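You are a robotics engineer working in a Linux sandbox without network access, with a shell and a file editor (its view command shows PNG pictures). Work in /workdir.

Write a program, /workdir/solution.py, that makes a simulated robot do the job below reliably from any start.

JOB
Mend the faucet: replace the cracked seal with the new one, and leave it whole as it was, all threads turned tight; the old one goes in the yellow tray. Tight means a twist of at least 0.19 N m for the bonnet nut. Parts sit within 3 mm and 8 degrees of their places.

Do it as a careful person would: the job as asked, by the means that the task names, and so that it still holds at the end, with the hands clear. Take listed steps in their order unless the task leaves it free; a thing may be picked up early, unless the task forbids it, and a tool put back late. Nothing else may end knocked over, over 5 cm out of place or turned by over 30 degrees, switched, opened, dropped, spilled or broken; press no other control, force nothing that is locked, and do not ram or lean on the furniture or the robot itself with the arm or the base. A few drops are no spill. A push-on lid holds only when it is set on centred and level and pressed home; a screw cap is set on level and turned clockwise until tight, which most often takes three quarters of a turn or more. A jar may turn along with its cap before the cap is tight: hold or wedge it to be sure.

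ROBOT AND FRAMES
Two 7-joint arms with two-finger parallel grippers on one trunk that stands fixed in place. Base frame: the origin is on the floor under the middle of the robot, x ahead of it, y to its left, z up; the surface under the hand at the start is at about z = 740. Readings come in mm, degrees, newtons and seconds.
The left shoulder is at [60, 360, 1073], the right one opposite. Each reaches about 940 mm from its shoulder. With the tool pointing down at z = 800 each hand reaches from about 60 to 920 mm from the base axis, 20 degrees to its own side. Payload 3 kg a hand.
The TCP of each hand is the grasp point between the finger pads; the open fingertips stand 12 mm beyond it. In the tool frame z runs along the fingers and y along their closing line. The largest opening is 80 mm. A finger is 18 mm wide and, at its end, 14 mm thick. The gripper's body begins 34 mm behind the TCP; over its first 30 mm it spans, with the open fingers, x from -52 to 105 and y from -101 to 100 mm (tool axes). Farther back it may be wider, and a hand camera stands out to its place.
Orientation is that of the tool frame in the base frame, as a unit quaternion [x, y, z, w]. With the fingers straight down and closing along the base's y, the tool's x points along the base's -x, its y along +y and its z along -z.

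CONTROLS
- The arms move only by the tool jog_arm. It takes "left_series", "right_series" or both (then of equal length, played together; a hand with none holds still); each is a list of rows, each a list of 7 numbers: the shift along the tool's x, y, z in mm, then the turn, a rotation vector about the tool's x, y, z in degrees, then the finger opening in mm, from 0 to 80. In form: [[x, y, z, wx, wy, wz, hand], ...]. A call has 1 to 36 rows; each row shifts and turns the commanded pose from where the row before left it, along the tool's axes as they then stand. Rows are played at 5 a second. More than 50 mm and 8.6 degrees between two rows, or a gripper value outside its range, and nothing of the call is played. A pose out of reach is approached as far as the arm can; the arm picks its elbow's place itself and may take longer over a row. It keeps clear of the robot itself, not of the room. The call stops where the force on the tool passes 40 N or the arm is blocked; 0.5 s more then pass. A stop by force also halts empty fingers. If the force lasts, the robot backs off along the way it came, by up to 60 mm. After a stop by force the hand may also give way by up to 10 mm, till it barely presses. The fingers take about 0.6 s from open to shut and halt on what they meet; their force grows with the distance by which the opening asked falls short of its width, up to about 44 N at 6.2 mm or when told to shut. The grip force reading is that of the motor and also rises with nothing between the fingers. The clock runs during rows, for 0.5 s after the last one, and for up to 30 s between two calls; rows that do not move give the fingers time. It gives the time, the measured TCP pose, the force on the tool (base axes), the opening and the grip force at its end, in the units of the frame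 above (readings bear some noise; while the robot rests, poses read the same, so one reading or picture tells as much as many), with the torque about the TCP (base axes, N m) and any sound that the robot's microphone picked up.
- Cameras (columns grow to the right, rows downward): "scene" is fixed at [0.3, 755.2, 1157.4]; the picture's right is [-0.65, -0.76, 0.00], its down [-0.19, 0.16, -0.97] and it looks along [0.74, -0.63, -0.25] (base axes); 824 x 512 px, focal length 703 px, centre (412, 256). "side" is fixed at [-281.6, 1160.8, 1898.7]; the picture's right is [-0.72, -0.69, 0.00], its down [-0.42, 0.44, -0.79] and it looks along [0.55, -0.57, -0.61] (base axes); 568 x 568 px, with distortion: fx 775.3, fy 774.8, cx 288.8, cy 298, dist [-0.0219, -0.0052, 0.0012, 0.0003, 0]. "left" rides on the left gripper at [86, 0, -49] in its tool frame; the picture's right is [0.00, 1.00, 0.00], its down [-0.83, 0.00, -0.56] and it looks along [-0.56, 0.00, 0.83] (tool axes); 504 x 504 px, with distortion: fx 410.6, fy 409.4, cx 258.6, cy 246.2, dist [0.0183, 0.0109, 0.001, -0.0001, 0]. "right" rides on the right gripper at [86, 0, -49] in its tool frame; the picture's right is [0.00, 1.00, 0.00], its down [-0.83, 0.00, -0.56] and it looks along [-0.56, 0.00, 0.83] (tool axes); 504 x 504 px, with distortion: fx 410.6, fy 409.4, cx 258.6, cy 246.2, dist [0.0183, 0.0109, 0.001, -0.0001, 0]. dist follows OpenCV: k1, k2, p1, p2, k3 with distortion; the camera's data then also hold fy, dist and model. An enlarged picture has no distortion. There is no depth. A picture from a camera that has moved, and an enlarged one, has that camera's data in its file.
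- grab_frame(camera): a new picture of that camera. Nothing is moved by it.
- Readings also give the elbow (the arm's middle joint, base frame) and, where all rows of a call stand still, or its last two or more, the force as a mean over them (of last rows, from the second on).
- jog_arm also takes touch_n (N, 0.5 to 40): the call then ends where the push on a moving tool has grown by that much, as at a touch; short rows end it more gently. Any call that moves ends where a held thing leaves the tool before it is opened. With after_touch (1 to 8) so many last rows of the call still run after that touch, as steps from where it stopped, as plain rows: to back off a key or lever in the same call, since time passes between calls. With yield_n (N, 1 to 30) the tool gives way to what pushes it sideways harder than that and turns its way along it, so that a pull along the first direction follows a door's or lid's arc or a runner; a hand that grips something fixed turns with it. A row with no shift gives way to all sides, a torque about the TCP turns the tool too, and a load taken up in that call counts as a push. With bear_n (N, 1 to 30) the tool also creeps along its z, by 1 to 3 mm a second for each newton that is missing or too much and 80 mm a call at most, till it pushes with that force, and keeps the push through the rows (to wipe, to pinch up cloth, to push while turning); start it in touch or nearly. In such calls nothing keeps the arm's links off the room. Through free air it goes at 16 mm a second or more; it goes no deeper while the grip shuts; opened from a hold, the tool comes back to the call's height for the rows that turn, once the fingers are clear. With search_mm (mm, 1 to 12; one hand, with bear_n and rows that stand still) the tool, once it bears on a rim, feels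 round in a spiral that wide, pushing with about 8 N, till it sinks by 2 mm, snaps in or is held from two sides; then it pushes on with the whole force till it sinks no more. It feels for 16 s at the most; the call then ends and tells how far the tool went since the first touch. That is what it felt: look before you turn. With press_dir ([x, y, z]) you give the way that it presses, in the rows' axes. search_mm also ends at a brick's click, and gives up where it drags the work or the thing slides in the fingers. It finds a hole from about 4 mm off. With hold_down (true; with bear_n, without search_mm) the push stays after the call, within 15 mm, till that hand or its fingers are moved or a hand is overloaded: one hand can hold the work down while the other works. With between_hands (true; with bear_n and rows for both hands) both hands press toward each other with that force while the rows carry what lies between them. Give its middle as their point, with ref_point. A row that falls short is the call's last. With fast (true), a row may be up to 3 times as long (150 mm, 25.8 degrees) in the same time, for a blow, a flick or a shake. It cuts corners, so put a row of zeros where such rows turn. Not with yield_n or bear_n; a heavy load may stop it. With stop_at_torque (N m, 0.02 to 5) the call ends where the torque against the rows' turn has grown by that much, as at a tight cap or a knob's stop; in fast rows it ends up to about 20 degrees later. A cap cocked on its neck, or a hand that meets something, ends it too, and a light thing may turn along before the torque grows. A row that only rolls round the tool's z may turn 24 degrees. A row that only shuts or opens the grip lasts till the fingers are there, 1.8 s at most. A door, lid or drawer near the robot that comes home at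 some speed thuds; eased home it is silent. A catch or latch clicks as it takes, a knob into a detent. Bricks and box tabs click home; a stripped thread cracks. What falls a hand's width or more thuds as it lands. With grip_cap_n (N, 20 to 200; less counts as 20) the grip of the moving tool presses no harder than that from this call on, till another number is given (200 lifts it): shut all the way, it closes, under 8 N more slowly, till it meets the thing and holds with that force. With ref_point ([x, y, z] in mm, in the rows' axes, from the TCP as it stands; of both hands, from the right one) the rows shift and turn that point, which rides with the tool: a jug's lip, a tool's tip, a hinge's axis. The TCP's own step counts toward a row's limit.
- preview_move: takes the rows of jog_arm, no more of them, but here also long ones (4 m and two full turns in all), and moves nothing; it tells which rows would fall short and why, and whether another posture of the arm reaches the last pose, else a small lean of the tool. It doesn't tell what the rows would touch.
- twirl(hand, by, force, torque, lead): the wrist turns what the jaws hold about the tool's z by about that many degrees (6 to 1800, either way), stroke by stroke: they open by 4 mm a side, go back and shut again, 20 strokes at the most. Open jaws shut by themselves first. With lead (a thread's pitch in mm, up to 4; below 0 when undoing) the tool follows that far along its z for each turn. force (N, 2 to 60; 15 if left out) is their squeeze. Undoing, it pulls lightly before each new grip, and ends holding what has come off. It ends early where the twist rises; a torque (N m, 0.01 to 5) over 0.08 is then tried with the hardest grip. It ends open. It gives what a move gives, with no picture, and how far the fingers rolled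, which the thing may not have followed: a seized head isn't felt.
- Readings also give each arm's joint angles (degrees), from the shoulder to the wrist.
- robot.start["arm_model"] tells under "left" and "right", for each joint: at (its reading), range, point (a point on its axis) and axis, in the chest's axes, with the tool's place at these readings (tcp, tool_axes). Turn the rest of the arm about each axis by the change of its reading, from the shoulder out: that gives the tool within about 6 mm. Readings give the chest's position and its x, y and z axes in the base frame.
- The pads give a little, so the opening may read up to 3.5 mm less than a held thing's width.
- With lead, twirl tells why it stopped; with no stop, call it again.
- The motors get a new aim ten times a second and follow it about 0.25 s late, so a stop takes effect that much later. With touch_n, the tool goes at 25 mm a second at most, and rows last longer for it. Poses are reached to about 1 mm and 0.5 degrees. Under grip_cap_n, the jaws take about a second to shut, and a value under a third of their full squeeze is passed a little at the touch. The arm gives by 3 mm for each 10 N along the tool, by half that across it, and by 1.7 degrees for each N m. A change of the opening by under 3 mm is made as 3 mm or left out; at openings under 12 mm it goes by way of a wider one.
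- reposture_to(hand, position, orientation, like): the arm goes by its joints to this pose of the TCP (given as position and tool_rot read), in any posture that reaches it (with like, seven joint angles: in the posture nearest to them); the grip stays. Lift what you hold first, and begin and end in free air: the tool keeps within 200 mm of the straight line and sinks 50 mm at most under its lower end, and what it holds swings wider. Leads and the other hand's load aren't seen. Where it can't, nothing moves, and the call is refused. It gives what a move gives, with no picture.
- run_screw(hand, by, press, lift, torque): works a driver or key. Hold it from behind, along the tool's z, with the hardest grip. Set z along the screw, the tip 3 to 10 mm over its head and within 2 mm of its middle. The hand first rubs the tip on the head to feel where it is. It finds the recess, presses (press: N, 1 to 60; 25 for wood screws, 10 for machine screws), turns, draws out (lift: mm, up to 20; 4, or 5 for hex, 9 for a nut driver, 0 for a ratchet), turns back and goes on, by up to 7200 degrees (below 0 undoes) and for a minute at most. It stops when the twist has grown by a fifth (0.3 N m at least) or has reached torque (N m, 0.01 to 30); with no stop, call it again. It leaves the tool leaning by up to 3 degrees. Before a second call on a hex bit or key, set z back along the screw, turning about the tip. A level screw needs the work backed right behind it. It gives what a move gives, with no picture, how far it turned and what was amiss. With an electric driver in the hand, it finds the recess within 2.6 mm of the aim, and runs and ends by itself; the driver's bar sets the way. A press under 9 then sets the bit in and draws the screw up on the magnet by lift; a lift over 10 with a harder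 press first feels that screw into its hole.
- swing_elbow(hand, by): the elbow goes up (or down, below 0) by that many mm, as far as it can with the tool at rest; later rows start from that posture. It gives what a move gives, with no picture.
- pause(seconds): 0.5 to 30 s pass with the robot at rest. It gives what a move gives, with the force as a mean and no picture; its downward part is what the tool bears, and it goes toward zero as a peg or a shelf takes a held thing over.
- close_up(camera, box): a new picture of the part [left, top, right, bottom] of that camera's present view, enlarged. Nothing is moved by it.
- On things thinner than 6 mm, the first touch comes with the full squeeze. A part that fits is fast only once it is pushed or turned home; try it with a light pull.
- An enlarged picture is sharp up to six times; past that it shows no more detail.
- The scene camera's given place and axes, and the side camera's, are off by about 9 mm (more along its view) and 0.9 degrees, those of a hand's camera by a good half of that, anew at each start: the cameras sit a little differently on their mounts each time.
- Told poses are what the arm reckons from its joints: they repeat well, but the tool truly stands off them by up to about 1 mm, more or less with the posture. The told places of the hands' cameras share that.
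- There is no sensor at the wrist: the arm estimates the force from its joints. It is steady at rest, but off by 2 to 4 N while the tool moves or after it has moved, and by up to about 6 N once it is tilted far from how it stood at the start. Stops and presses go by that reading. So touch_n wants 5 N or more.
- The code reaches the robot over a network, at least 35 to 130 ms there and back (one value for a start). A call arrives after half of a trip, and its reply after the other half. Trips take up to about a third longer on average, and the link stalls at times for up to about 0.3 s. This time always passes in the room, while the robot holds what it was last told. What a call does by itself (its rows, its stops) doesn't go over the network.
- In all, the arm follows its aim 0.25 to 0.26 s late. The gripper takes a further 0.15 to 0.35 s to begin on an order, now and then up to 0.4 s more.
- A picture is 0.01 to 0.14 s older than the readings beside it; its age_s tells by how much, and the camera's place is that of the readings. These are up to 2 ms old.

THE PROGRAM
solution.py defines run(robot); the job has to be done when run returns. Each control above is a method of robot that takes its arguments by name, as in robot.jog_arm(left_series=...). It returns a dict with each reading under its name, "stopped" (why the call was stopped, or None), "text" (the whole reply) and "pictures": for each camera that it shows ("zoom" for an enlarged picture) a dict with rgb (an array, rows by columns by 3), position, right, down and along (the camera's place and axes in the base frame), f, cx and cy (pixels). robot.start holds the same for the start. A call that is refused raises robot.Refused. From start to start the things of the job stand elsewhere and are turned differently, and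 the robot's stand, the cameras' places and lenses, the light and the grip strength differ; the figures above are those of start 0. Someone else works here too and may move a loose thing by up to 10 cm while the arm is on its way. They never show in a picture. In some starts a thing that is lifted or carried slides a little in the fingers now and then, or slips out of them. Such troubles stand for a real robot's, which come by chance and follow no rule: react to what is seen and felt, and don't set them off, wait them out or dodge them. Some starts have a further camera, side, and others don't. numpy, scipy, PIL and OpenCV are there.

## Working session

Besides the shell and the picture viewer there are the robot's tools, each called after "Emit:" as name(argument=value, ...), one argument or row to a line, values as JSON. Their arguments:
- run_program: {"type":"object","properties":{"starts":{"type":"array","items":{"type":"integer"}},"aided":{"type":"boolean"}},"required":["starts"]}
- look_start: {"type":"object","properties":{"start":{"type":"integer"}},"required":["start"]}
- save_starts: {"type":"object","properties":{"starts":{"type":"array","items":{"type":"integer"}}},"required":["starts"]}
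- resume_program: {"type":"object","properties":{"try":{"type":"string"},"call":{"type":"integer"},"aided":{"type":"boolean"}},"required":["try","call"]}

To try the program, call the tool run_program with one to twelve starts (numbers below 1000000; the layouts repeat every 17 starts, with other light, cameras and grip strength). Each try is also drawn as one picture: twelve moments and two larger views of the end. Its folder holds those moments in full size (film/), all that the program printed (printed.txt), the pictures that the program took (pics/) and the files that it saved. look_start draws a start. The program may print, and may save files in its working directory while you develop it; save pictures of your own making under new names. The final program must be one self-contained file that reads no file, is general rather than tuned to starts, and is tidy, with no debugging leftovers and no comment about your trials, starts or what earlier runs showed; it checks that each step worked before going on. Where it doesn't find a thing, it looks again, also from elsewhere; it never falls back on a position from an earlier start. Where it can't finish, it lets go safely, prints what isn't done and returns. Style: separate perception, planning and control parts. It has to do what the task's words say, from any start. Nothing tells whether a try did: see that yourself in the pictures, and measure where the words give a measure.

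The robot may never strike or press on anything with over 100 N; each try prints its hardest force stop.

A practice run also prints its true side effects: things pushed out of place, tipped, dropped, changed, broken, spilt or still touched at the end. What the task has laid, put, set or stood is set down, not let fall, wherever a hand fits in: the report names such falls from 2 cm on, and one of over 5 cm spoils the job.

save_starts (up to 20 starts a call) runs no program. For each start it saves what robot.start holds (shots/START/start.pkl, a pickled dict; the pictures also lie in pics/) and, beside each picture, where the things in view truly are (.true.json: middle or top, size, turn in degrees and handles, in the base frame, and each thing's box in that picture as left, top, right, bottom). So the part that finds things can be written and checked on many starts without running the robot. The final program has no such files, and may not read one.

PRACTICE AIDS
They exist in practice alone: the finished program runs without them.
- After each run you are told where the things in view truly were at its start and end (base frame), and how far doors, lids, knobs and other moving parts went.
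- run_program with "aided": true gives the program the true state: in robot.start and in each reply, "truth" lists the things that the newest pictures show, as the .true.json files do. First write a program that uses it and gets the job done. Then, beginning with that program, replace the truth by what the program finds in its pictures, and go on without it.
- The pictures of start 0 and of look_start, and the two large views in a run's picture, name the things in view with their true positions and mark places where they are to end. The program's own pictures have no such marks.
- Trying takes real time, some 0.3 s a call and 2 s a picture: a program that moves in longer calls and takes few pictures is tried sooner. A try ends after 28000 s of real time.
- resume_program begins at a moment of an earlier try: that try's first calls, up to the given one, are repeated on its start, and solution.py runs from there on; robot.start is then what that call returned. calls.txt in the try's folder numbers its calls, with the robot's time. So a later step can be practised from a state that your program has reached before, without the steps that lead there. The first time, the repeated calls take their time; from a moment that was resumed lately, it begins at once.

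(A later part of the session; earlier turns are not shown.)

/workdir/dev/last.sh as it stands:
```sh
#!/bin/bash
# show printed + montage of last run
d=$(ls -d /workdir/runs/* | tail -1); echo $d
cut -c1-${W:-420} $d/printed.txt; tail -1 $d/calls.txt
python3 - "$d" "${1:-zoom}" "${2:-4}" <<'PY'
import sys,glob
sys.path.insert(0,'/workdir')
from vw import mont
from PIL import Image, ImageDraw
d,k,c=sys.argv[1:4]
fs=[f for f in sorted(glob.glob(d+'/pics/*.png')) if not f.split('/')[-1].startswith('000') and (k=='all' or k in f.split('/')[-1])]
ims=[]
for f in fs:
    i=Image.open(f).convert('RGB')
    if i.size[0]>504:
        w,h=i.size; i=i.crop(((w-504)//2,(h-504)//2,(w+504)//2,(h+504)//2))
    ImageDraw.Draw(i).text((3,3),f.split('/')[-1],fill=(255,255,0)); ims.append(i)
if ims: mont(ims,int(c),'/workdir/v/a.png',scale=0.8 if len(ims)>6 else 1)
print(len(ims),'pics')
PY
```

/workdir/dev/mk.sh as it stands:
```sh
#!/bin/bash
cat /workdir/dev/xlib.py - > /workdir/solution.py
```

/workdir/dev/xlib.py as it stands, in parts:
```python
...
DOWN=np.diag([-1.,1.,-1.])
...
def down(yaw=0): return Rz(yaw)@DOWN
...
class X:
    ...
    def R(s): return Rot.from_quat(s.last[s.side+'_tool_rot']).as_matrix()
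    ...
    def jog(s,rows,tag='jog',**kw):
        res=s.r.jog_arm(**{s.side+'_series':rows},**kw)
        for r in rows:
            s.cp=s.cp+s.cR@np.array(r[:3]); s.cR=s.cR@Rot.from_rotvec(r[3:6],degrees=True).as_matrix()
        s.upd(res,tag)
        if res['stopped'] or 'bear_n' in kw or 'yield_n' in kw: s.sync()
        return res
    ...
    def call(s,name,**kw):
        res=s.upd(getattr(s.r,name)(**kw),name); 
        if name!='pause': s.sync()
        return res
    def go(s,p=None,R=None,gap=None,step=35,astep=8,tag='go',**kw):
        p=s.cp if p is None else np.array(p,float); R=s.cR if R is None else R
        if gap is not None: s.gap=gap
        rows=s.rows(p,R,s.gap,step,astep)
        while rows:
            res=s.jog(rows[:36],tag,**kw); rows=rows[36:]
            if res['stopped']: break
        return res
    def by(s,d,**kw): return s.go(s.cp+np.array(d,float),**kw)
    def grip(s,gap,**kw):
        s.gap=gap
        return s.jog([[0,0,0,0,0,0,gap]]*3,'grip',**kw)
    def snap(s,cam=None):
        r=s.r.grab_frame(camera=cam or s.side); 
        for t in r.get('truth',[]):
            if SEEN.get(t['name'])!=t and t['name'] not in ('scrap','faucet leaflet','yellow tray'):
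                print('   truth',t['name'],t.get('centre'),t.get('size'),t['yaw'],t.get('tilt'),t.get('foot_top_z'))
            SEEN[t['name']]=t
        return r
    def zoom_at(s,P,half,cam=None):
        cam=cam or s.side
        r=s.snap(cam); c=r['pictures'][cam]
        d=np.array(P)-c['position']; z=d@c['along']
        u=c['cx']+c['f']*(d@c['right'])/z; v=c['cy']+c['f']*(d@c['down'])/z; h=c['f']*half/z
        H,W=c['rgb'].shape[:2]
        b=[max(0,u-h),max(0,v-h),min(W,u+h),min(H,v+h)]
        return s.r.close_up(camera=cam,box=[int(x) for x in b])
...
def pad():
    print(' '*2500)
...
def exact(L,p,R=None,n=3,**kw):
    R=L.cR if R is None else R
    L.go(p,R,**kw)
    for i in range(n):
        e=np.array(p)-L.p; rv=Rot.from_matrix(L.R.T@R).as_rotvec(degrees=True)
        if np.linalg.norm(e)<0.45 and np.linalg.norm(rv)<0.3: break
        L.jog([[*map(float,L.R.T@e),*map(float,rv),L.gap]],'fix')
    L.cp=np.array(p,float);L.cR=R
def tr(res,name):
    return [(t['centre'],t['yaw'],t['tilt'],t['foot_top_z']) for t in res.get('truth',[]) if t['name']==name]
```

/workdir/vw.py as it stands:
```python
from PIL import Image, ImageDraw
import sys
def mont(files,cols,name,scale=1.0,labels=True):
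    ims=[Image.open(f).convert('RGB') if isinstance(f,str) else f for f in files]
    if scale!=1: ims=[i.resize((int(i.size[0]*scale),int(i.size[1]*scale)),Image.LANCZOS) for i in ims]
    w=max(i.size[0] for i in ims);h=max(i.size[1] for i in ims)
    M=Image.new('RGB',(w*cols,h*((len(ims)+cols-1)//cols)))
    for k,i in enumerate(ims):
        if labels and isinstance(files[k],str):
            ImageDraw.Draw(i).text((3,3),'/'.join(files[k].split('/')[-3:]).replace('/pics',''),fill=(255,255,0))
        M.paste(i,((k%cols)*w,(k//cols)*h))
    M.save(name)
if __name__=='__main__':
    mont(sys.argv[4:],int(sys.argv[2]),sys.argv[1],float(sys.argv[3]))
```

```bash
cd /workdir; W=165 dev/last.sh zoom 4 | grep -v '^\[fix'
```

```text
/workdir/runs/013_start4
[go] t=177.0 p=[553.2  71.9 753.7] d=[ 0.2 -0.1  0.2] e=[-62.42  -0.31   0.08] F=[2.5, -0.4, -3.4] T=[-0.01, 0.21, 0.02] gap=55.2 gf=0.0 stop=None []
[grip] t=178.6 p=[553.2  72.  753.6] d=[0.2 0.  0.1] e=[-62.52  -0.47   0.12] F=[2.5, -0.3, -3.5] T=[-0.01, 0.22, 0.04] gap=45.2 gf=0.0 stop=None []
[grip] t=180.4 p=[553.2  71.9 753.7] d=[ 0.2 -0.1  0.2] e=[-62.52  -0.47   0.12] F=[2.5, -0.4, -3.6] T=[-0.04, 0.22, 0.01] gap=34.2 gf=0.0 stop=None []
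   truth new seal [554.0, 72.0, 744.0] [34.0, 34.0, 9.0] 117.0 0 [740.0, 749.0]
   truth faucet handle [402.0, -65.0, 757.0] [112.0, 40.0, 35.0] -90.0 0 [740.0, 775.0]
   truth trim sleeve [400.0, 161.0, 780.0] [56.0, 56.0, 81.0] -90.0 0 [740.0, 821.0]
[grip] t=182.1 p=[553.2  72.  753.6] d=[0.2 0.  0.1] e=[-62.52  -0.47   0.12] F=[2.5, -0.4, -3.5] T=[-0.02, 0.22, 0.02] gap=45.2 gf=0.1 stop=None []
[grip] t=184.4 p=[553.3  72.  753.7] d=[0.3 0.  0.2] e=[-62.52  -0.47   0.12] F=[2.5, -0.4, -3.5] T=[-0.03, 0.23, 0.02] gap=33.6 gf=1.5 stop=None []
   truth new seal [554.0, 72.0, 745.0] [34.0, 34.0, 9.0] 117.0 0 [740.0, 749.0]
[grip] t=186.3 p=[553.2  72.  753.7] d=[0.2 0.  0.2] e=[-62.52  -0.47   0.12] F=[2.5, -0.9, -3.8] T=[-0.01, 0.24, 0.04] gap=44.8 gf=0.1 stop=None []
[grip] t=187.7 p=[553.2  71.9 753.7] d=[ 0.2 -0.1  0.2] e=[-62.52  -0.47   0.12] F=[2.7, -0.9, -3.7] T=[0.0, 0.23, 0.06] gap=32.8 gf=6.8 stop=None []
[grip] t=189.4 p=[553.2  72.  753.7] d=[0.2 0.  0.2] e=[-62.52  -0.47   0.12] F=[2.5, -0.9, -3.9] T=[-0.01, 0.26, 0.05] gap=44.8 gf=0.2 stop=None []
[grip] t=191.0 p=[553.2  71.9 753.7] d=[ 0.2 -0.1  0.2] e=[-62.52  -0.47   0.12] F=[2.5, -0.9, -3.8] T=[0.01, 0.25, 0.06] gap=32.2 gf=8.6 stop=None []
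[grip] t=192.9 p=[553.2  71.9 753.7] d=[ 0.2 -0.1  0.2] e=[-62.42  -0.47   0.12] F=[2.5, -0.8, -3.8] T=[-0.03, 0.26, 0.04] gap=45.2 gf=0.1 stop=None []
[grip] t=194.3 p=[553.2  71.9 753.7] d=[ 0.2 -0.1  0.2] e=[-62.52  -0.47   0.12] F=[2.5, -1.0, -3.9] T=[0.03, 0.25, 0.03] gap=30.0 gf=24.8 stop=stopped in row 3 (lef
[go] t=196.0 p=[552.9  71.6 763.5] d=[-0.3 -0.3 -0.2] e=[-62.52  -0.47   0.12] F=[1.4, -1.3, -1.6] T=[0.08, 0.23, 0.08] gap=30.0 gf=25.2 stop=None []
[go] t=197.4 p=[552.5  72.4 900.2] d=[-0.5  0.4  0.2] e=[-62.52  -0.47   0.12] F=[0.6, 1.1, -0.9] T=[-0.09, 0.09, 0.04] gap=30.0 gf=25.4 stop=None []
[go] t=198.9 p=[669.9  20.3 899.8] d=[-0.1  0.3 -0.2] e=[-90.     0.24  -0.08] F=[0.9, -1.6, 0.4] T=[0.19, 0.17, 0.06] gap=30.0 gf=24.6 stop=None []
[go] t=199.8 p=[670.2  20.4 889.9] d=[ 0.2  0.4 -0.1] e=[-89.84   0.32  -0.  ] F=[0.1, -0.5, -0.2] T=[-0.01, 0.08, 0.05] gap=30.0 gf=25.1 stop=None []
   truth new seal [671.0, 20.0, 881.0] [34.0, 34.0, 9.0] 89.0 1 [876.0, 885.0]
   truth cracked seal [560.0, -181.0, 744.0] [34.0, 34.0, 9.0] -90.0 0 [740.0, 749.0]
OFF [0, 0, 0]
[go] t=202.6 p=[670.8  19.6 888.4] d=[ 0.8 -0.4  0.4] e=[-89.84   0.32  -0.  ] F=[2.4, 0.6, -2.2] T=[-0.13, 0.22, -0.02] gap=30.0 gf=24.7 stop=None []
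[go] t=205.3 p=[669.5  20.  884.3] d=[-0.5  0.  18.3] e=[-90.32  -0.16  -0.  ] F=[-0.1, -1.6, -0.7] T=[0.2, 0.0, 0.04] gap=30.0 gf=24.3 stop=stopped in row 6 (left h
[([670.0, 20.0, 875.0], 89.0, 0, [871.0, 880.0])]
[go] t=206.4 p=[670.   20.4 890.5] d=[0.  0.4 0.5] e=[-90.32  -0.16  -0.  ] F=[0.6, -0.9, -1.5] T=[0.07, 0.18, 0.15] gap=30.0 gf=25.3 stop=None []
[([671.0, 21.0, 881.0], 89.0, 0, [877.0, 886.0])]
OFF [1, 0, 0]
[go] t=207.2 p=[670.6  20.1 887.7] d=[-0.4  0.1 -0.3] e=[-89.84  -0.16   0.  ] F=[0.0, -2.2, -3.0] T=[0.12, 0.14, -0.04] gap=30.0 gf=24.5 stop=None []
[go] t=210.3 p=[671.7  19.7 884.4] d=[ 0.7 -0.3 18.4] e=[-89.84  -0.16   0.  ] F=[0.0, -1.5, -2.3] T=[0.09, 0.04, 0.09] gap=30.0 gf=24.5 stop=stopped in row 8 (left 
[([672.0, 20.0, 875.0], 89.0, 0, [871.0, 880.0])]
[go] t=211.3 p=[671.1  20.2 890. ] d=[ 0.1  0.2 -0. ] e=[-89.84  -0.16   0.  ] F=[1.3, -0.8, -2.2] T=[0.13, 0.1, 0.0] gap=30.0 gf=25.5 stop=None []
[([672.0, 21.0, 881.0], 89.0, 0, [876.0, 886.0])]
OFF [0, 1, 0]
[go] t=212.1 p=[670.   21.2 888.4] d=[0.  0.2 0.4] e=[-90.32   0.24  -0.4 ] F=[0.8, 0.4, -0.9] T=[0.04, 0.04, 0.08] gap=30.0 gf=25.3 stop=None []
[go] t=215.0 p=[669.7  21.4 884.5] d=[-0.3  0.4 18.5] e=[-89.84   0.08   0.41] F=[1.3, -1.0, -2.4] T=[0.09, 0.09, 0.05] gap=30.0 gf=24.3 stop=stopped in row 7 (left 
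[([670.0, 22.0, 876.0], 89.0, 1, [871.0, 880.0])]
[go] t=216.0 p=[670.3  20.8 889.6] d=[ 0.3 -0.2 -0.4] e=[-89.84   0.08   0.41] F=[0.3, -0.5, -1.1] T=[0.02, 0.06, 0.08] gap=30.0 gf=25.3 stop=None []
[([671.0, 22.0, 881.0], 89.0, 1, [876.0, 885.0])]
OFF [0, 0, 4]
[go] t=216.8 p=[670.1  20.1 887.7] d=[ 0.1  0.1 -0.3] e=[-86.03  -0.16   0.01] F=[2.2, -1.2, -0.7] T=[0.15, 0.28, 0.09] gap=30.0 gf=25.0 stop=None []
[go] t=219.1 p=[670.5  20.  884.3] d=[ 0.5  0.  18.3] e=[-86.03  -0.08  -0.08] F=[1.9, 0.2, -1.5] T=[0.1, 0.23, 0.12] gap=30.0 gf=25.5 stop=stopped in row 8 (left ha
[([671.0, 21.0, 875.0], 93.0, 0, [871.0, 880.0])]
[go] t=220.1 p=[670.3  20.  889.8] d=[ 0.3  0.  -0.2] e=[-86.03  -0.16   0.01] F=[1.6, -2.0, -1.6] T=[0.08, 0.24, -0.02] gap=30.0 gf=25.2 stop=None []
[([671.0, 21.0, 881.0], 93.0, 0, [876.0, 885.0])]
OFF [1.6, 0, 0]
[go] t=220.9 p=[671.7  19.9 887.7] d=[ 0.1 -0.1 -0.3] e=[-90.16  -0.16  -0.  ] F=[-1.7, -1.1, -1.5] T=[0.08, -0.13, -0.03] gap=30.0 gf=24.9 stop=None []
[go] t=223.2 p=[671.5  19.8 884.3] d=[-0.1 -0.2 18.3] e=[-90.16  -0.16  -0.  ] F=[0.7, -0.8, -1.1] T=[0.11, 0.03, 0.09] gap=30.0 gf=24.9 stop=stopped in row 8 (left 
[([672.0, 20.0, 875.0], 89.0, 0, [871.0, 880.0])]
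[go] t=224.2 p=[671.7  19.6 889.7] d=[ 0.1 -0.4 -0.3] e=[-90.16  -0.16  -0.  ] F=[-0.5, -1.5, -2.0] T=[0.17, -0.14, 0.0] gap=30.0 gf=25.3 stop=None []
[([672.0, 20.0, 881.0], 89.0, 0, [876.0, 885.0])]
OFF [0, 1.6, 0]
[go] t=225.0 p=[669.8  21.7 888.1] d=[-0.2  0.1  0.1] e=[-90.16  -0.16  -0.  ] F=[0.1, -1.6, -1.3] T=[0.21, 0.07, 0.12] gap=30.0 gf=24.9 stop=None []
[go] t=227.0 p=[669.9  21.6 884.6] d=[-0.1  0.  18.6] e=[-90.16  -0.16  -0.  ] F=[-0.1, -2.4, -0.1] T=[0.23, 0.09, 0.05] gap=30.0 gf=24.7 stop=stopped in row 7 (left
[([670.0, 22.0, 876.0], 89.0, 0, [871.0, 880.0])]
[go] t=228.1 p=[670.   21.6 889.3] d=[-0.   0.  -0.7] e=[-90.16  -0.16  -0.  ] F=[0.4, -2.0, -1.9] T=[0.18, 0.12, 0.06] gap=30.0 gf=24.9 stop=None []
[([670.0, 22.0, 880.0], 89.0, 0, [876.0, 885.0])]
OFF [0, 0, 8]
[go] t=229.1 p=[670.3  20.1 887.1] d=[ 0.3  0.1 -0.9] e=[-81.89   0.17   0.15] F=[0.6, -1.9, 0.2] T=[0.15, 0.17, 0.04] gap=30.0 gf=25.2 stop=None []
[go] t=232.3 p=[669.9  19.9 884.6] d=[-0.1 -0.1 18.6] e=[-81.97   0.17   0.15] F=[0.8, -3.1, 0.5] T=[0.29, 0.15, 0.04] gap=30.0 gf=25.2 stop=stopped in row 9 (left h
[([671.0, 20.0, 876.0], 97.0, 1, [871.0, 880.0])]
[go] t=233.3 p=[670.1  19.6 889.3] d=[ 0.1 -0.4 -0.7] e=[-81.97   0.17   0.15] F=[1.0, -1.0, -0.2] T=[0.08, 0.14, -0.09] gap=30.0 gf=25.3 stop=None []
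[([671.0, 20.0, 880.0], 97.0, 1, [876.0, 885.0])]
OFF [2.2, 0, 0]
[go] t=234.3 p=[672.   19.7 887.9] d=[-0.2 -0.3 -0.1] e=[-89.84  -0.08  -0.08] F=[0.9, 0.3, -0.6] T=[-0.14, 0.18, 0.11] gap=30.0 gf=25.2 stop=None []
[go] t=236.4 p=[672.   19.7 884.4] d=[-0.2 -0.3 18.4] e=[-89.84  -0.16   0.  ] F=[-0.9, -0.3, 0.3] T=[0.04, -0.01, 0.06] gap=30.0 gf=25.3 stop=stopped in row 7 (left
[([673.0, 20.0, 876.0], 89.0, 0, [871.0, 880.0])]
[go] t=237.4 p=[672.5  20.1 889.5] d=[ 0.3  0.1 -0.5] e=[-89.84  -0.08  -0.08] F=[0.4, 0.8, -3.6] T=[-0.17, -0.01, 0.05] gap=30.0 gf=24.8 stop=None []
[([673.0, 21.0, 881.0], 89.0, 0, [876.0, 885.0])]
   truth new seal [673.0, 21.0, 881.0] [34.0, 34.0, 9.0] 89.0 0 [876.0, 885.0]
                                                                                                                                                                     
157 237.6 s close_up
7 pics
```

View /workdir/v/a.png

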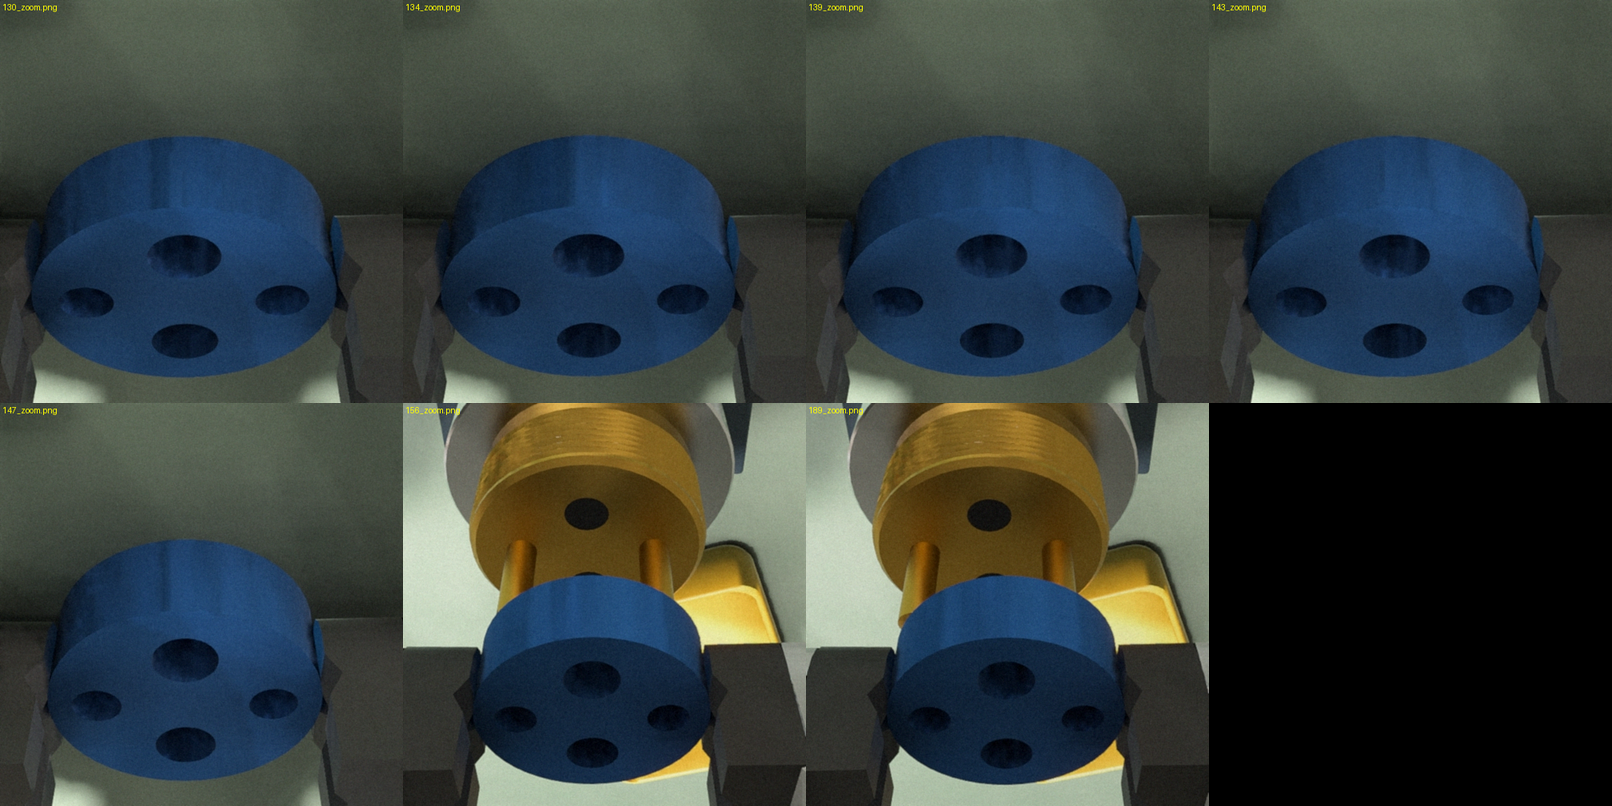

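```bash
cd /workdir; grep "t=194.3" runs/013_start4/printed.txt | cut -c130-600; awk '$2>185 && $2<192' runs/013_start4/calls.txt
dev/mk.sh <<'EOF'
def run(robot):
    L=X(robot,'left',32)
    L.cR=down(-63); 
    L.by([0,0,10],step=3)
    L.go([553,72,900]); L.go([670,20,900],down(-90))
    exact(L,[670,20,890],down(-90),n=2)
    L.zoom_at([670,20,880],30)
    for off in ([-.5,0,0],[.5,0,0],[-.5,1,0],[-.5,0,4],[1.2,0,0],[-.5,1.6,0],[-.5,0,8],[1.8,0,0]):
        print('OFF',off)
        exact(L,[670+off[0],20+off[1],888],down(-90+off[2]),n=1)
        r=L.go([670+off[0],20+off[1],866],step=1,touch_n=5)
        print(tr(r,'new seal'))
        r=L.go([670+off[0],20+off[1],890],step=3)
        print(tr(r,'new seal'))
    L.zoom_at([670,20,880],30)
    pad()
EOF
```

```text
0 gf=24.8 stop=stopped in row 3 (left hand): the held thing left the tool; the commanded pose is now the measured one []
108 186.3 s jog_arm
109 187.7 s jog_arm
110 187.8 s grab_frame
111 187.9 s close_up
112 189.4 s jog_arm
113 191.0 s jog_arm
114 191.1 s grab_frame
115 191.2 s close_up
```

Emit:
resume_program(
  try="013_start4",
  call=111,
  aided=true,
)

```text
start 4: the program ran to its end; ended at 237 s after 41 calls; force stops 0; side effects: mx seal is still touched; picture: runs/014_start4/film.png
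truly, at the start (base frame, mm): new seal middle [553.0, 72.0, 744.0], turned 117.0 degrees; faucet handle middle [670.0, 57.0, 936.0], turned -90.0 degrees; trim sleeve middle [670.0, 20.0, 879.0], turned -90.0 degrees; scrap top [704.0, -174.0, 744.0], turned -71.0 degrees; faucet leaflet middle [756.0, 363.0, 873.0], turned -92.0 degrees; yellow tray middle [704.0, -174.0, 752.0], turned -71.0 degrees
truly, at the end (base frame, mm): new seal middle [672.0, 19.0, 881.0], turned 90.0 degrees; faucet cartridge middle [400.0, 29.0, 774.0], turned -90.0 degrees; pressure ring middle [400.0, 29.0, 775.0], turned -90.0 degrees; faucet handle middle [402.0, -65.0, 757.0], turned -90.0 degrees; bonnet nut middle [402.0, 292.0, 773.0], turned -55.0 degrees; trim sleeve middle [400.0, 161.0, 780.0], turned -90.0 degrees; cracked seal middle [560.0, -181.0, 744.0], turned -90.0 degrees; scrap top [704.0, -174.0, 744.0], turned -71.0 degrees; yellow tray middle [704.0, -174.0, 752.0], turned -71.0 degrees; faucet leaflet middle [756.0, 363.0, 873.0], turned -92.0 degrees
```

```bash
cd /workdir; W=165 dev/last.sh zoom 4 | grep -v '^\[fix'
```

```text
/workdir/runs/014_start4
[go] t=189.4 p=[553.1  71.8 763.3] d=[ 0.   0.  -0.5] e=[-62.52  -0.31   0.08] F=[2.1, -1.4, 0.1] T=[0.18, 0.35, 0.03] gap=32.8 gf=6.9 stop=None []
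[go] t=190.8 p=[552.8  72.3 900.2] d=[-0.2  0.3  0.2] e=[-62.52  -0.31   0.08] F=[0.4, -0.8, -1.7] T=[0.02, 0.1, 0.02] gap=32.8 gf=6.8 stop=None []
[go] t=192.2 p=[670.6  20.4 900.8] d=[0.6 0.4 0.8] e=[-89.6    0.16  -0.  ] F=[0.9, -0.3, -2.3] T=[0.04, 0.23, 0.04] gap=32.8 gf=6.8 stop=None []
[go] t=193.0 p=[670.2  21.  890. ] d=[0.2 1.  0. ] e=[-89.35  -0.16   0.  ] F=[0.2, -0.1, 0.1] T=[0.0, 0.08, 0.0] gap=32.8 gf=7.0 stop=None []
   truth new seal [671.0, 20.0, 881.0] [34.0, 34.0, 9.0] 89.0 1 [877.0, 886.0]
   truth faucet cartridge [400.0, 29.0, 774.0] [35.0, 35.0, 69.0] -90.0 0 [740.0, 809.0]
   truth pressure ring [400.0, 29.0, 775.0] [35.0, 35.0, 9.0] -90.0 0 [771.0, 780.0]
   truth faucet handle [402.0, -65.0, 757.0] [112.0, 40.0, 35.0] -90.0 0 [740.0, 775.0]
   truth bonnet nut [402.0, 292.0, 773.0] [48.0, 48.0, 65.0] -55.0 0 [740.0, 805.0]
   truth trim sleeve [400.0, 161.0, 780.0] [56.0, 56.0, 81.0] -90.0 0 [740.0, 821.0]
   truth cracked seal [560.0, -181.0, 744.0] [34.0, 34.0, 9.0] -90.0 0 [740.0, 749.0]
OFF [-0.5, 0, 0]
[go] t=195.8 p=[669.6  20.4 888.2] d=[0.1 0.4 0.2] e=[-89.84   0.24   0.4 ] F=[1.1, -2.0, -1.9] T=[0.16, 0.18, 0.13] gap=32.8 gf=6.5 stop=None []
[go] t=201.6 p=[669.3  19.4 869.6] d=[-0.2 -0.6  3.6] e=[-89.92  -0.16   0.  ] F=[1.5, -0.9, -0.9] T=[0.01, 0.2, -0.04] gap=33.6 gf=10.8 stop=stopped in row 22 (left
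[([670.0, 20.0, 861.0], 89.0, 0, [856.0, 865.0])]
[go] t=203.6 p=[669.2  20.1 889.6] d=[-0.3  0.1 -0.4] e=[-89.92  -0.16   0.  ] F=[1.7, -1.1, -2.3] T=[0.12, 0.16, 0.06] gap=33.6 gf=10.5 stop=None []
[([670.0, 21.0, 880.0], 90.0, 0, [876.0, 885.0])]
OFF [0.5, 0, 0]
[go] t=204.4 p=[670.1  19.9 887.9] d=[-0.4 -0.1 -0.1] e=[-89.92  -0.16   0.  ] F=[0.7, -0.7, -1.4] T=[0.1, 0.11, 0.04] gap=33.6 gf=10.7 stop=None []
[go] t=206.7 p=[670.3  19.7 884.3] d=[-0.2 -0.3 18.3] e=[-89.92  -0.16   0.  ] F=[1.0, -1.5, -1.3] T=[0.15, 0.1, 0.03] gap=33.6 gf=10.6 stop=stopped in row 8 (left h
[([671.0, 20.0, 875.0], 90.0, 0, [870.0, 879.0])]
[go] t=207.7 p=[670.1  19.9 889.9] d=[-0.4 -0.1 -0.1] e=[-89.92  -0.16   0.  ] F=[1.9, 0.4, -2.3] T=[0.01, 0.13, -0.01] gap=33.6 gf=10.9 stop=None []
[([671.0, 20.0, 880.0], 90.0, 0, [876.0, 885.0])]
OFF [-0.5, 1, 0]
[go] t=208.5 p=[669.7  21.7 887.4] d=[ 0.2  0.7 -0.6] e=[-90.32   0.33  -0.32] F=[1.1, 0.3, -0.2] T=[-0.03, 0.17, 0.08] gap=33.6 gf=10.7 stop=None []
[go] t=212.1 p=[669.2  19.9 879.9] d=[-0.3 -1.1 13.9] e=[-89.84  -0.24   0.08] F=[0.5, -3.6, -1.9] T=[0.35, 0.1, 0.09] gap=33.6 gf=10.5 stop=stopped in row 11 (left 
[([670.0, 20.0, 871.0], 90.0, 1, [866.0, 875.0])]
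[go] t=213.5 p=[669.5  22.  890.1] d=[-0.   1.   0.1] e=[-89.84  -0.24   0.08] F=[0.0, -0.8, -2.1] T=[0.08, -0.01, 0.11] gap=33.6 gf=10.5 stop=None []
[([670.0, 22.0, 881.0], 90.0, 4, [875.0, 886.0])]
OFF [-0.5, 0, 4]
[go] t=214.3 p=[669.7  20.8 888. ] d=[0.2 0.8 0. ] e=[-86.11   0.08  -0.08] F=[1.0, -0.5, -3.1] T=[-0.02, 0.21, 0.07] gap=33.6 gf=10.2 stop=None []
[go] t=217.0 p=[669.2  20.3 884.1] d=[-0.3  0.3 18.1] e=[-86.11   0.16  -0.01] F=[-0.5, -2.7, 0.4] T=[0.23, 0.03, 0.06] gap=33.6 gf=10.4 stop=stopped in row 6 (left 
[([670.0, 20.0, 875.0], 94.0, 3, [869.0, 880.0])]
[go] t=218.0 p=[669.4  19.7 889.7] d=[-0.1 -0.3 -0.3] e=[-86.11   0.16  -0.01] F=[2.1, 0.1, -1.2] T=[0.03, 0.3, 0.09] gap=33.6 gf=10.1 stop=None []
[([670.0, 20.0, 880.0], 94.0, 3, [875.0, 886.0])]
OFF [1.2, 0, 0]
[go] t=218.8 p=[671.9  19.5 888.8] d=[ 0.7 -0.5  0.8] e=[-89.59  -0.24   0.24] F=[-1.0, -0.9, -0.1] T=[0.0, 0.01, 0.05] gap=33.6 gf=9.8 stop=None []
[go] t=221.2 p=[671.   20.1 884.6] d=[-0.2  0.1 18.6] e=[-90.08   0.16  -0.16] F=[0.4, 0.1, -0.8] T=[0.02, 0.09, 0.11] gap=33.6 gf=10.5 stop=stopped in row 5 (left h
[([672.0, 20.0, 875.0], 90.0, 3, [870.0, 881.0])]
[go] t=222.2 p=[670.9  20.1 890.8] d=[-0.3  0.1  0.8] e=[-90.08   0.16  -0.16] F=[0.9, -1.0, -0.8] T=[0.11, 0.04, 0.03] gap=33.6 gf=10.7 stop=None []
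[([672.0, 20.0, 881.0], 90.0, 3, [876.0, 887.0])]
OFF [-0.5, 1.6, 0]
[go] t=223.0 p=[669.   21.6 888.5] d=[-0.5  0.   0.5] e=[-90.16  -0.08   0.24] F=[-0.1, -2.3, -0.5] T=[0.18, 0.08, -0.07] gap=33.6 gf=10.8 stop=None []
[go] t=225.8 p=[669.4  21.1 884. ] d=[-0.1 -0.5 18. ] e=[-90.16   0.16  -0.16] F=[0.1, -3.2, 0.0] T=[0.27, 0.08, 0.11] gap=33.6 gf=10.3 stop=stopped in row 7 (left h
[([670.0, 21.0, 875.0], 90.0, 4, [869.0, 880.0])]
[go] t=227.0 p=[669.7  22.2 890.2] d=[0.2 0.6 0.2] e=[-90.16   0.16  -0.16] F=[0.5, -1.5, -1.0] T=[0.08, 0.16, 0.01] gap=33.6 gf=11.0 stop=None []
[([670.0, 22.0, 881.0], 90.0, 4, [875.0, 886.0])]
OFF [-0.5, 0, 8]
[go] t=228.1 p=[670.   21.1 887.7] d=[ 0.5  1.1 -0.3] e=[-81.81  -0.06   0.25] F=[1.3, 0.7, -1.3] T=[-0.06, 0.17, 0.28] gap=33.6 gf=10.5 stop=None []
[go] t=231.1 p=[668.6  19.5 885.1] d=[-0.9 -0.5 19.1] e=[-81.89  -0.01  -0.16] F=[1.7, 0.6, -1.2] T=[-0.08, 0.21, 0.01] gap=33.6 gf=10.7 stop=stopped in row 7 (left 
[([669.0, 20.0, 876.0], 98.0, 3, [870.0, 881.0])]
[go] t=232.1 p=[670.2  19.7 890. ] d=[ 0.7 -0.3  0. ] e=[-81.89  -0.01  -0.16] F=[1.3, -1.1, -1.1] T=[0.12, 0.2, 0.08] gap=33.6 gf=10.7 stop=None []
[([671.0, 20.0, 881.0], 98.0, 3, [875.0, 886.0])]
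OFF [1.8, 0, 0]
[go] t=233.1 p=[672.3  20.6 888.6] d=[0.5 0.6 0.6] e=[-90.     0.    -0.16] F=[1.1, -1.6, -0.8] T=[0.14, 0.12, -0.07] gap=33.6 gf=10.8 stop=None []
[go] t=236.0 p=[671.5  20.  884.9] d=[-0.3  0.  18.9] e=[-90.     0.    -0.16] F=[0.1, 0.1, -1.5] T=[-0.03, 0.03, 0.1] gap=33.6 gf=10.5 stop=stopped in row 7 (left h
[([672.0, 20.0, 876.0], 90.0, 3, [870.0, 881.0])]
[go] t=237.0 p=[672.   19.6 889.9] d=[ 0.2 -0.4 -0.1] e=[-90.    -0.08  -0.24] F=[0.4, -2.1, -1.1] T=[0.2, 0.1, 0.01] gap=33.6 gf=10.0 stop=None []
[([672.0, 19.0, 881.0], 90.0, 3, [875.0, 886.0])]
   truth new seal [672.0, 19.0, 881.0] [34.0, 34.0, 9.0] 90.0 3 [875.0, 886.0]
                                                                                                                                                                     
152 237.3 s close_up
3 pics
```

```bash
cd /workdir; grep -B3 -A3 "FIT bonnet" runs/012_start4/printed.txt | cut -c1-150; awk '$2>228 && $2<245' runs/012_start4/calls.txt
dev/mk.sh <<'EOF'
def run(robot):
    L=X(robot,'left',0)
    for k in range(3):
        r=L.call('twirl',hand='left',by=1800,force=20,lead=1.5,torque=0.3)
        print(tr(L.snap('scene'),'bonnet nut'))
        if r['stopped']: break
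    L.go([670,20,903],L.cR,gap=60); 
    yaw=Rot.from_matrix(L.R@DOWN.T).as_euler('zyx',degrees=True)[0]
    L.go(R=down(0)); exact(L,[670,20,903],down(0)); L.grip(0,grip_cap_n=200)
    for k in range(25):
        r=L.jog([[0,0,0,0,0,2,0]]); print('   ',tr(r,'bonnet nut'))
    pad()
EOF
```

```text
   truth pressure ring [670.0, 21.0, 900.0] [35.0, 35.0, 9.0] -90.0 0 [896.0, 905.0]
   truth bonnet nut [670.0, 21.0, 974.0] [48.0, 48.0, 65.0] -55.0 0 [941.0, 1006.0]
[go] t=242.9 p=[669.7  18.7 909. ] d=[-0.3 -1.3 10.8] e=[-90.16  -0.     0.16] F=[1.6, -1.0, -0.1] T=[0.11, 0.25, 0.04] gap=47.6 gf=33.5 stop=stopped 
FIT bonnet nut 6.0 {'name': 'bonnet nut', 'centre': [670.0, 20.0, 883.0], 'size': [48.0, 48.0, 65.0], 'yaw': -55.0, 'tilt': 0, 'foot_top_z': [850.0, 9
[grip] t=244.5 p=[669.7  18.7 909. ] d=[0. 0. 0.] e=[-90.16  -0.     0.16] F=[1.5, -0.9, 0.0] T=[0.08, 0.23, 0.03] gap=57.6 gf=0.0 stop=None []
[roll] t=246.5 p=[669.1  19.1 908.3] d=[-0.6  0.4 -0.7] e=[45.54 -0.19 -0.17] F=[2.2, -1.3, -1.3] T=[0.21, 0.31, 0.05] gap=57.6 gf=0.1 stop=None []
[grip] t=247.9 p=[669.   19.1 909.5] d=[-0.7  0.4  0.5] e=[45.28 -0.19 -0.17] F=[-1.4, -0.4, 1.1] T=[-0.03, -0.02, 0.08] gap=47.0 gf=33.8 stop=None []
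134 228.8 s jog_arm
135 229.6 s jog_arm
136 233.2 s jog_arm
137 234.7 s jog_arm
138 235.6 s jog_arm
139 235.7 s grab_frame
140 242.9 s jog_arm
141 244.5 s jog_arm
```

```bash
cd /workdir; ls; cat dev/xlib.py; cat dev/mk.sh dev/last.sh; ls runs
```

```text
dev
pics
runs
shots
solution.py
start0
v
vw.py
import numpy as np, json, pickle, cv2
from scipy.spatial.transform import Rotation as Rot
np.set_printoptions(precision=2, suppress=True, linewidth=200)
DOWN=np.diag([-1.,1.,-1.])
def Rz(d): return Rot.from_euler('z',d,degrees=True).as_matrix()
def Ry(d): return Rot.from_euler('y',d,degrees=True).as_matrix()
def Rx(d): return Rot.from_euler('x',d,degrees=True).as_matrix()
def down(yaw=0): return Rz(yaw)@DOWN
SEEN={}
class X:
    def __init__(s,robot,side,gap=None):
        s.r=robot; s.side=side; s.last=robot.start; s.cp=s.p; s.cR=s.R; s.gap=gap if gap is not None else min(80,robot.start[side+'_finger_gap'])
    def upd(s,res,tag=''):
        if s.side+'_position' in res: s.last=res
        k=s.side
        ex=[l for l in res['text'].split('\n') if not l.startswith(('left_','right_','chest','time_s','left joints','right joints','stopped in'))]
        print(f"[{tag}] t={res.get('time_s')} p={s.p} d={s.p-s.cp} e={Rot.from_matrix(s.R@DOWN.T).as_euler('zyx',degrees=True)} F={res.get(k+'_ft_force')} T={res.get(k+'_torque')} gap={res.get(k+'_finger_gap')} gf={res.get(k+'_grip_force')} stop={res.get('stopped')} {ex}")
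        return res
    @property
    def p(s): return np.array(s.last[s.side+'_position'])
    @property
    def R(s): return Rot.from_quat(s.last[s.side+'_tool_rot']).as_matrix()
    def rows(s,p,R,gap,step,astep):
        p0,R0=s.cp,s.cR
        rv=Rot.from_matrix(R0.T@R).as_rotvec(degrees=True)
        n=max(1,int(np.ceil(max(np.linalg.norm(p-p0)/step,np.linalg.norm(rv)/astep))))
        out=[];Rc=R0
        for i in range(n):
            out.append([*(Rc.T@(p-p0)/n),*(rv/n),gap]); Rc=Rc@Rot.from_rotvec(rv/n,degrees=True).as_matrix()
        return [[float(v) for v in r] for r in out]
    def jog(s,rows,tag='jog',**kw):
        res=s.r.jog_arm(**{s.side+'_series':rows},**kw)
        for r in rows:
            s.cp=s.cp+s.cR@np.array(r[:3]); s.cR=s.cR@Rot.from_rotvec(r[3:6],degrees=True).as_matrix()
        s.upd(res,tag)
        if res['stopped'] or 'bear_n' in kw or 'yield_n' in kw: s.sync()
        return res
    def sync(s): s.cp=s.p; s.cR=s.R
    def call(s,name,**kw):
        res=s.upd(getattr(s.r,name)(**kw),name); 
        if name!='pause': s.sync()
        return res
    def go(s,p=None,R=None,gap=None,step=35,astep=8,tag='go',**kw):
        p=s.cp if p is None else np.array(p,float); R=s.cR if R is None else R
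        if gap is not None: s.gap=gap
        rows=s.rows(p,R,s.gap,step,astep)
        while rows:
            res=s.jog(rows[:36],tag,**kw); rows=rows[36:]
            if res['stopped']: break
        return res
    def by(s,d,**kw): return s.go(s.cp+np.array(d,float),**kw)
    def grip(s,gap,**kw):
        s.gap=gap
        return s.jog([[0,0,0,0,0,0,gap]]*3,'grip',**kw)
    def snap(s,cam=None):
        r=s.r.grab_frame(camera=cam or s.side); 
        for t in r.get('truth',[]):
            if SEEN.get(t['name'])!=t and t['name'] not in ('scrap','faucet leaflet','yellow tray'):
                print('   truth',t['name'],t.get('centre'),t.get('size'),t['yaw'],t.get('tilt'),t.get('foot_top_z'))
            SEEN[t['name']]=t
        return r
    def zoom_at(s,P,half,cam=None):
        cam=cam or s.side
        r=s.snap(cam); c=r['pictures'][cam]
        d=np.array(P)-c['position']; z=d@c['along']
        u=c['cx']+c['f']*(d@c['right'])/z; v=c['cy']+c['f']*(d@c['down'])/z; h=c['f']*half/z
        H,W=c['rgb'].shape[:2]
        b=[max(0,u-h),max(0,v-h),min(W,u+h),min(H,v+h)]
        return s.r.close_up(camera=cam,box=[int(x) for x in b])
    def zoom(s,cam,c,P,half):
        d=np.array(P)-c['position']; z=d@c['along']
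        u=c['cx']+c['f']*(d@c['right'])/z; v=c['cy']+c['f']*(d@c['down'])/z; h=c['f']*half/z
        return s.r.close_up(camera=cam,box=[int(x) for x in [u-h,v-h,u+h,v+h]])

def pad():
    print(' '*2500)
def take(L,p,yaw=-90,up=60,gap=80):
    L.go([p[0],p[1],1000],down(yaw),gap=gap)
    L.go(p,step=20)
    L.grip(0)
    L.by([0,0,8],step=2)
    L.by([0,0,up],step=15)
def put(L,p):
    L.go([p[0],p[1],L.cp[2]])
    L.go([p[0],p[1],p[2]+8])
    L.go([p[0],p[1],p[2]-6],step=2,touch_n=6)
    L.grip(80)
    L.by([0,0,60])
def roll(L,deg,dz=0,**kw):
    n=int(np.ceil(abs(deg)/20))
    return L.jog([[0,0,-dz/n,0,0,-deg/n,L.gap]]*n,'roll',**kw)
def exact(L,p,R=None,n=3,**kw):
    R=L.cR if R is None else R
    L.go(p,R,**kw)
    for i in range(n):
        e=np.array(p)-L.p; rv=Rot.from_matrix(L.R.T@R).as_rotvec(degrees=True)
        if np.linalg.norm(e)<0.45 and np.linalg.norm(rv)<0.3: break
        L.jog([[*map(float,L.R.T@e),*map(float,rv),L.gap]],'fix')
    L.cp=np.array(p,float);L.cR=R
def tr(res,name):
    return [(t['centre'],t['yaw'],t['tilt'],t['foot_top_z']) for t in res.get('truth',[]) if t['name']==name]
#!/bin/bash
cat /workdir/dev/xlib.py - > /workdir/solution.py
#!/bin/bash
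# show printed + montage of last run
d=$(ls -d /workdir/runs/* | tail -1); echo $d
cut -c1-${W:-420} $d/printed.txt; tail -1 $d/calls.txt
python3 - "$d" "${1:-zoom}" "${2:-4}" <<'PY'
import sys,glob
sys.path.insert(0,'/workdir')
from vw import mont
from PIL import Image, ImageDraw
d,k,c=sys.argv[1:4]
fs=[f for f in sorted(glob.glob(d+'/pics/*.png')) if not f.split('/')[-1].startswith('000') and (k=='all' or k in f.split('/')[-1])]
ims=[]
for f in fs:
    i=Image.open(f).convert('RGB')
    if i.size[0]>504:
        w,h=i.size; i=i.crop(((w-504)//2,(h-504)//2,(w+504)//2,(h+504)//2))
    ImageDraw.Draw(i).text((3,3),f.split('/')[-1],fill=(255,255,0)); ims.append(i)
if ims: mont(ims,int(c),'/workdir/v/a.png',scale=0.8 if len(ims)>6 else 1)
print(len(ims),'pics')
PY
002_start0
003_start0
004_start0
005_start0
006_start0
007_start0
008_start0
009_start0
010_start0
011_start0
012_start0
012_start2
012_start3
012_start4
013_start4
014_start4
```

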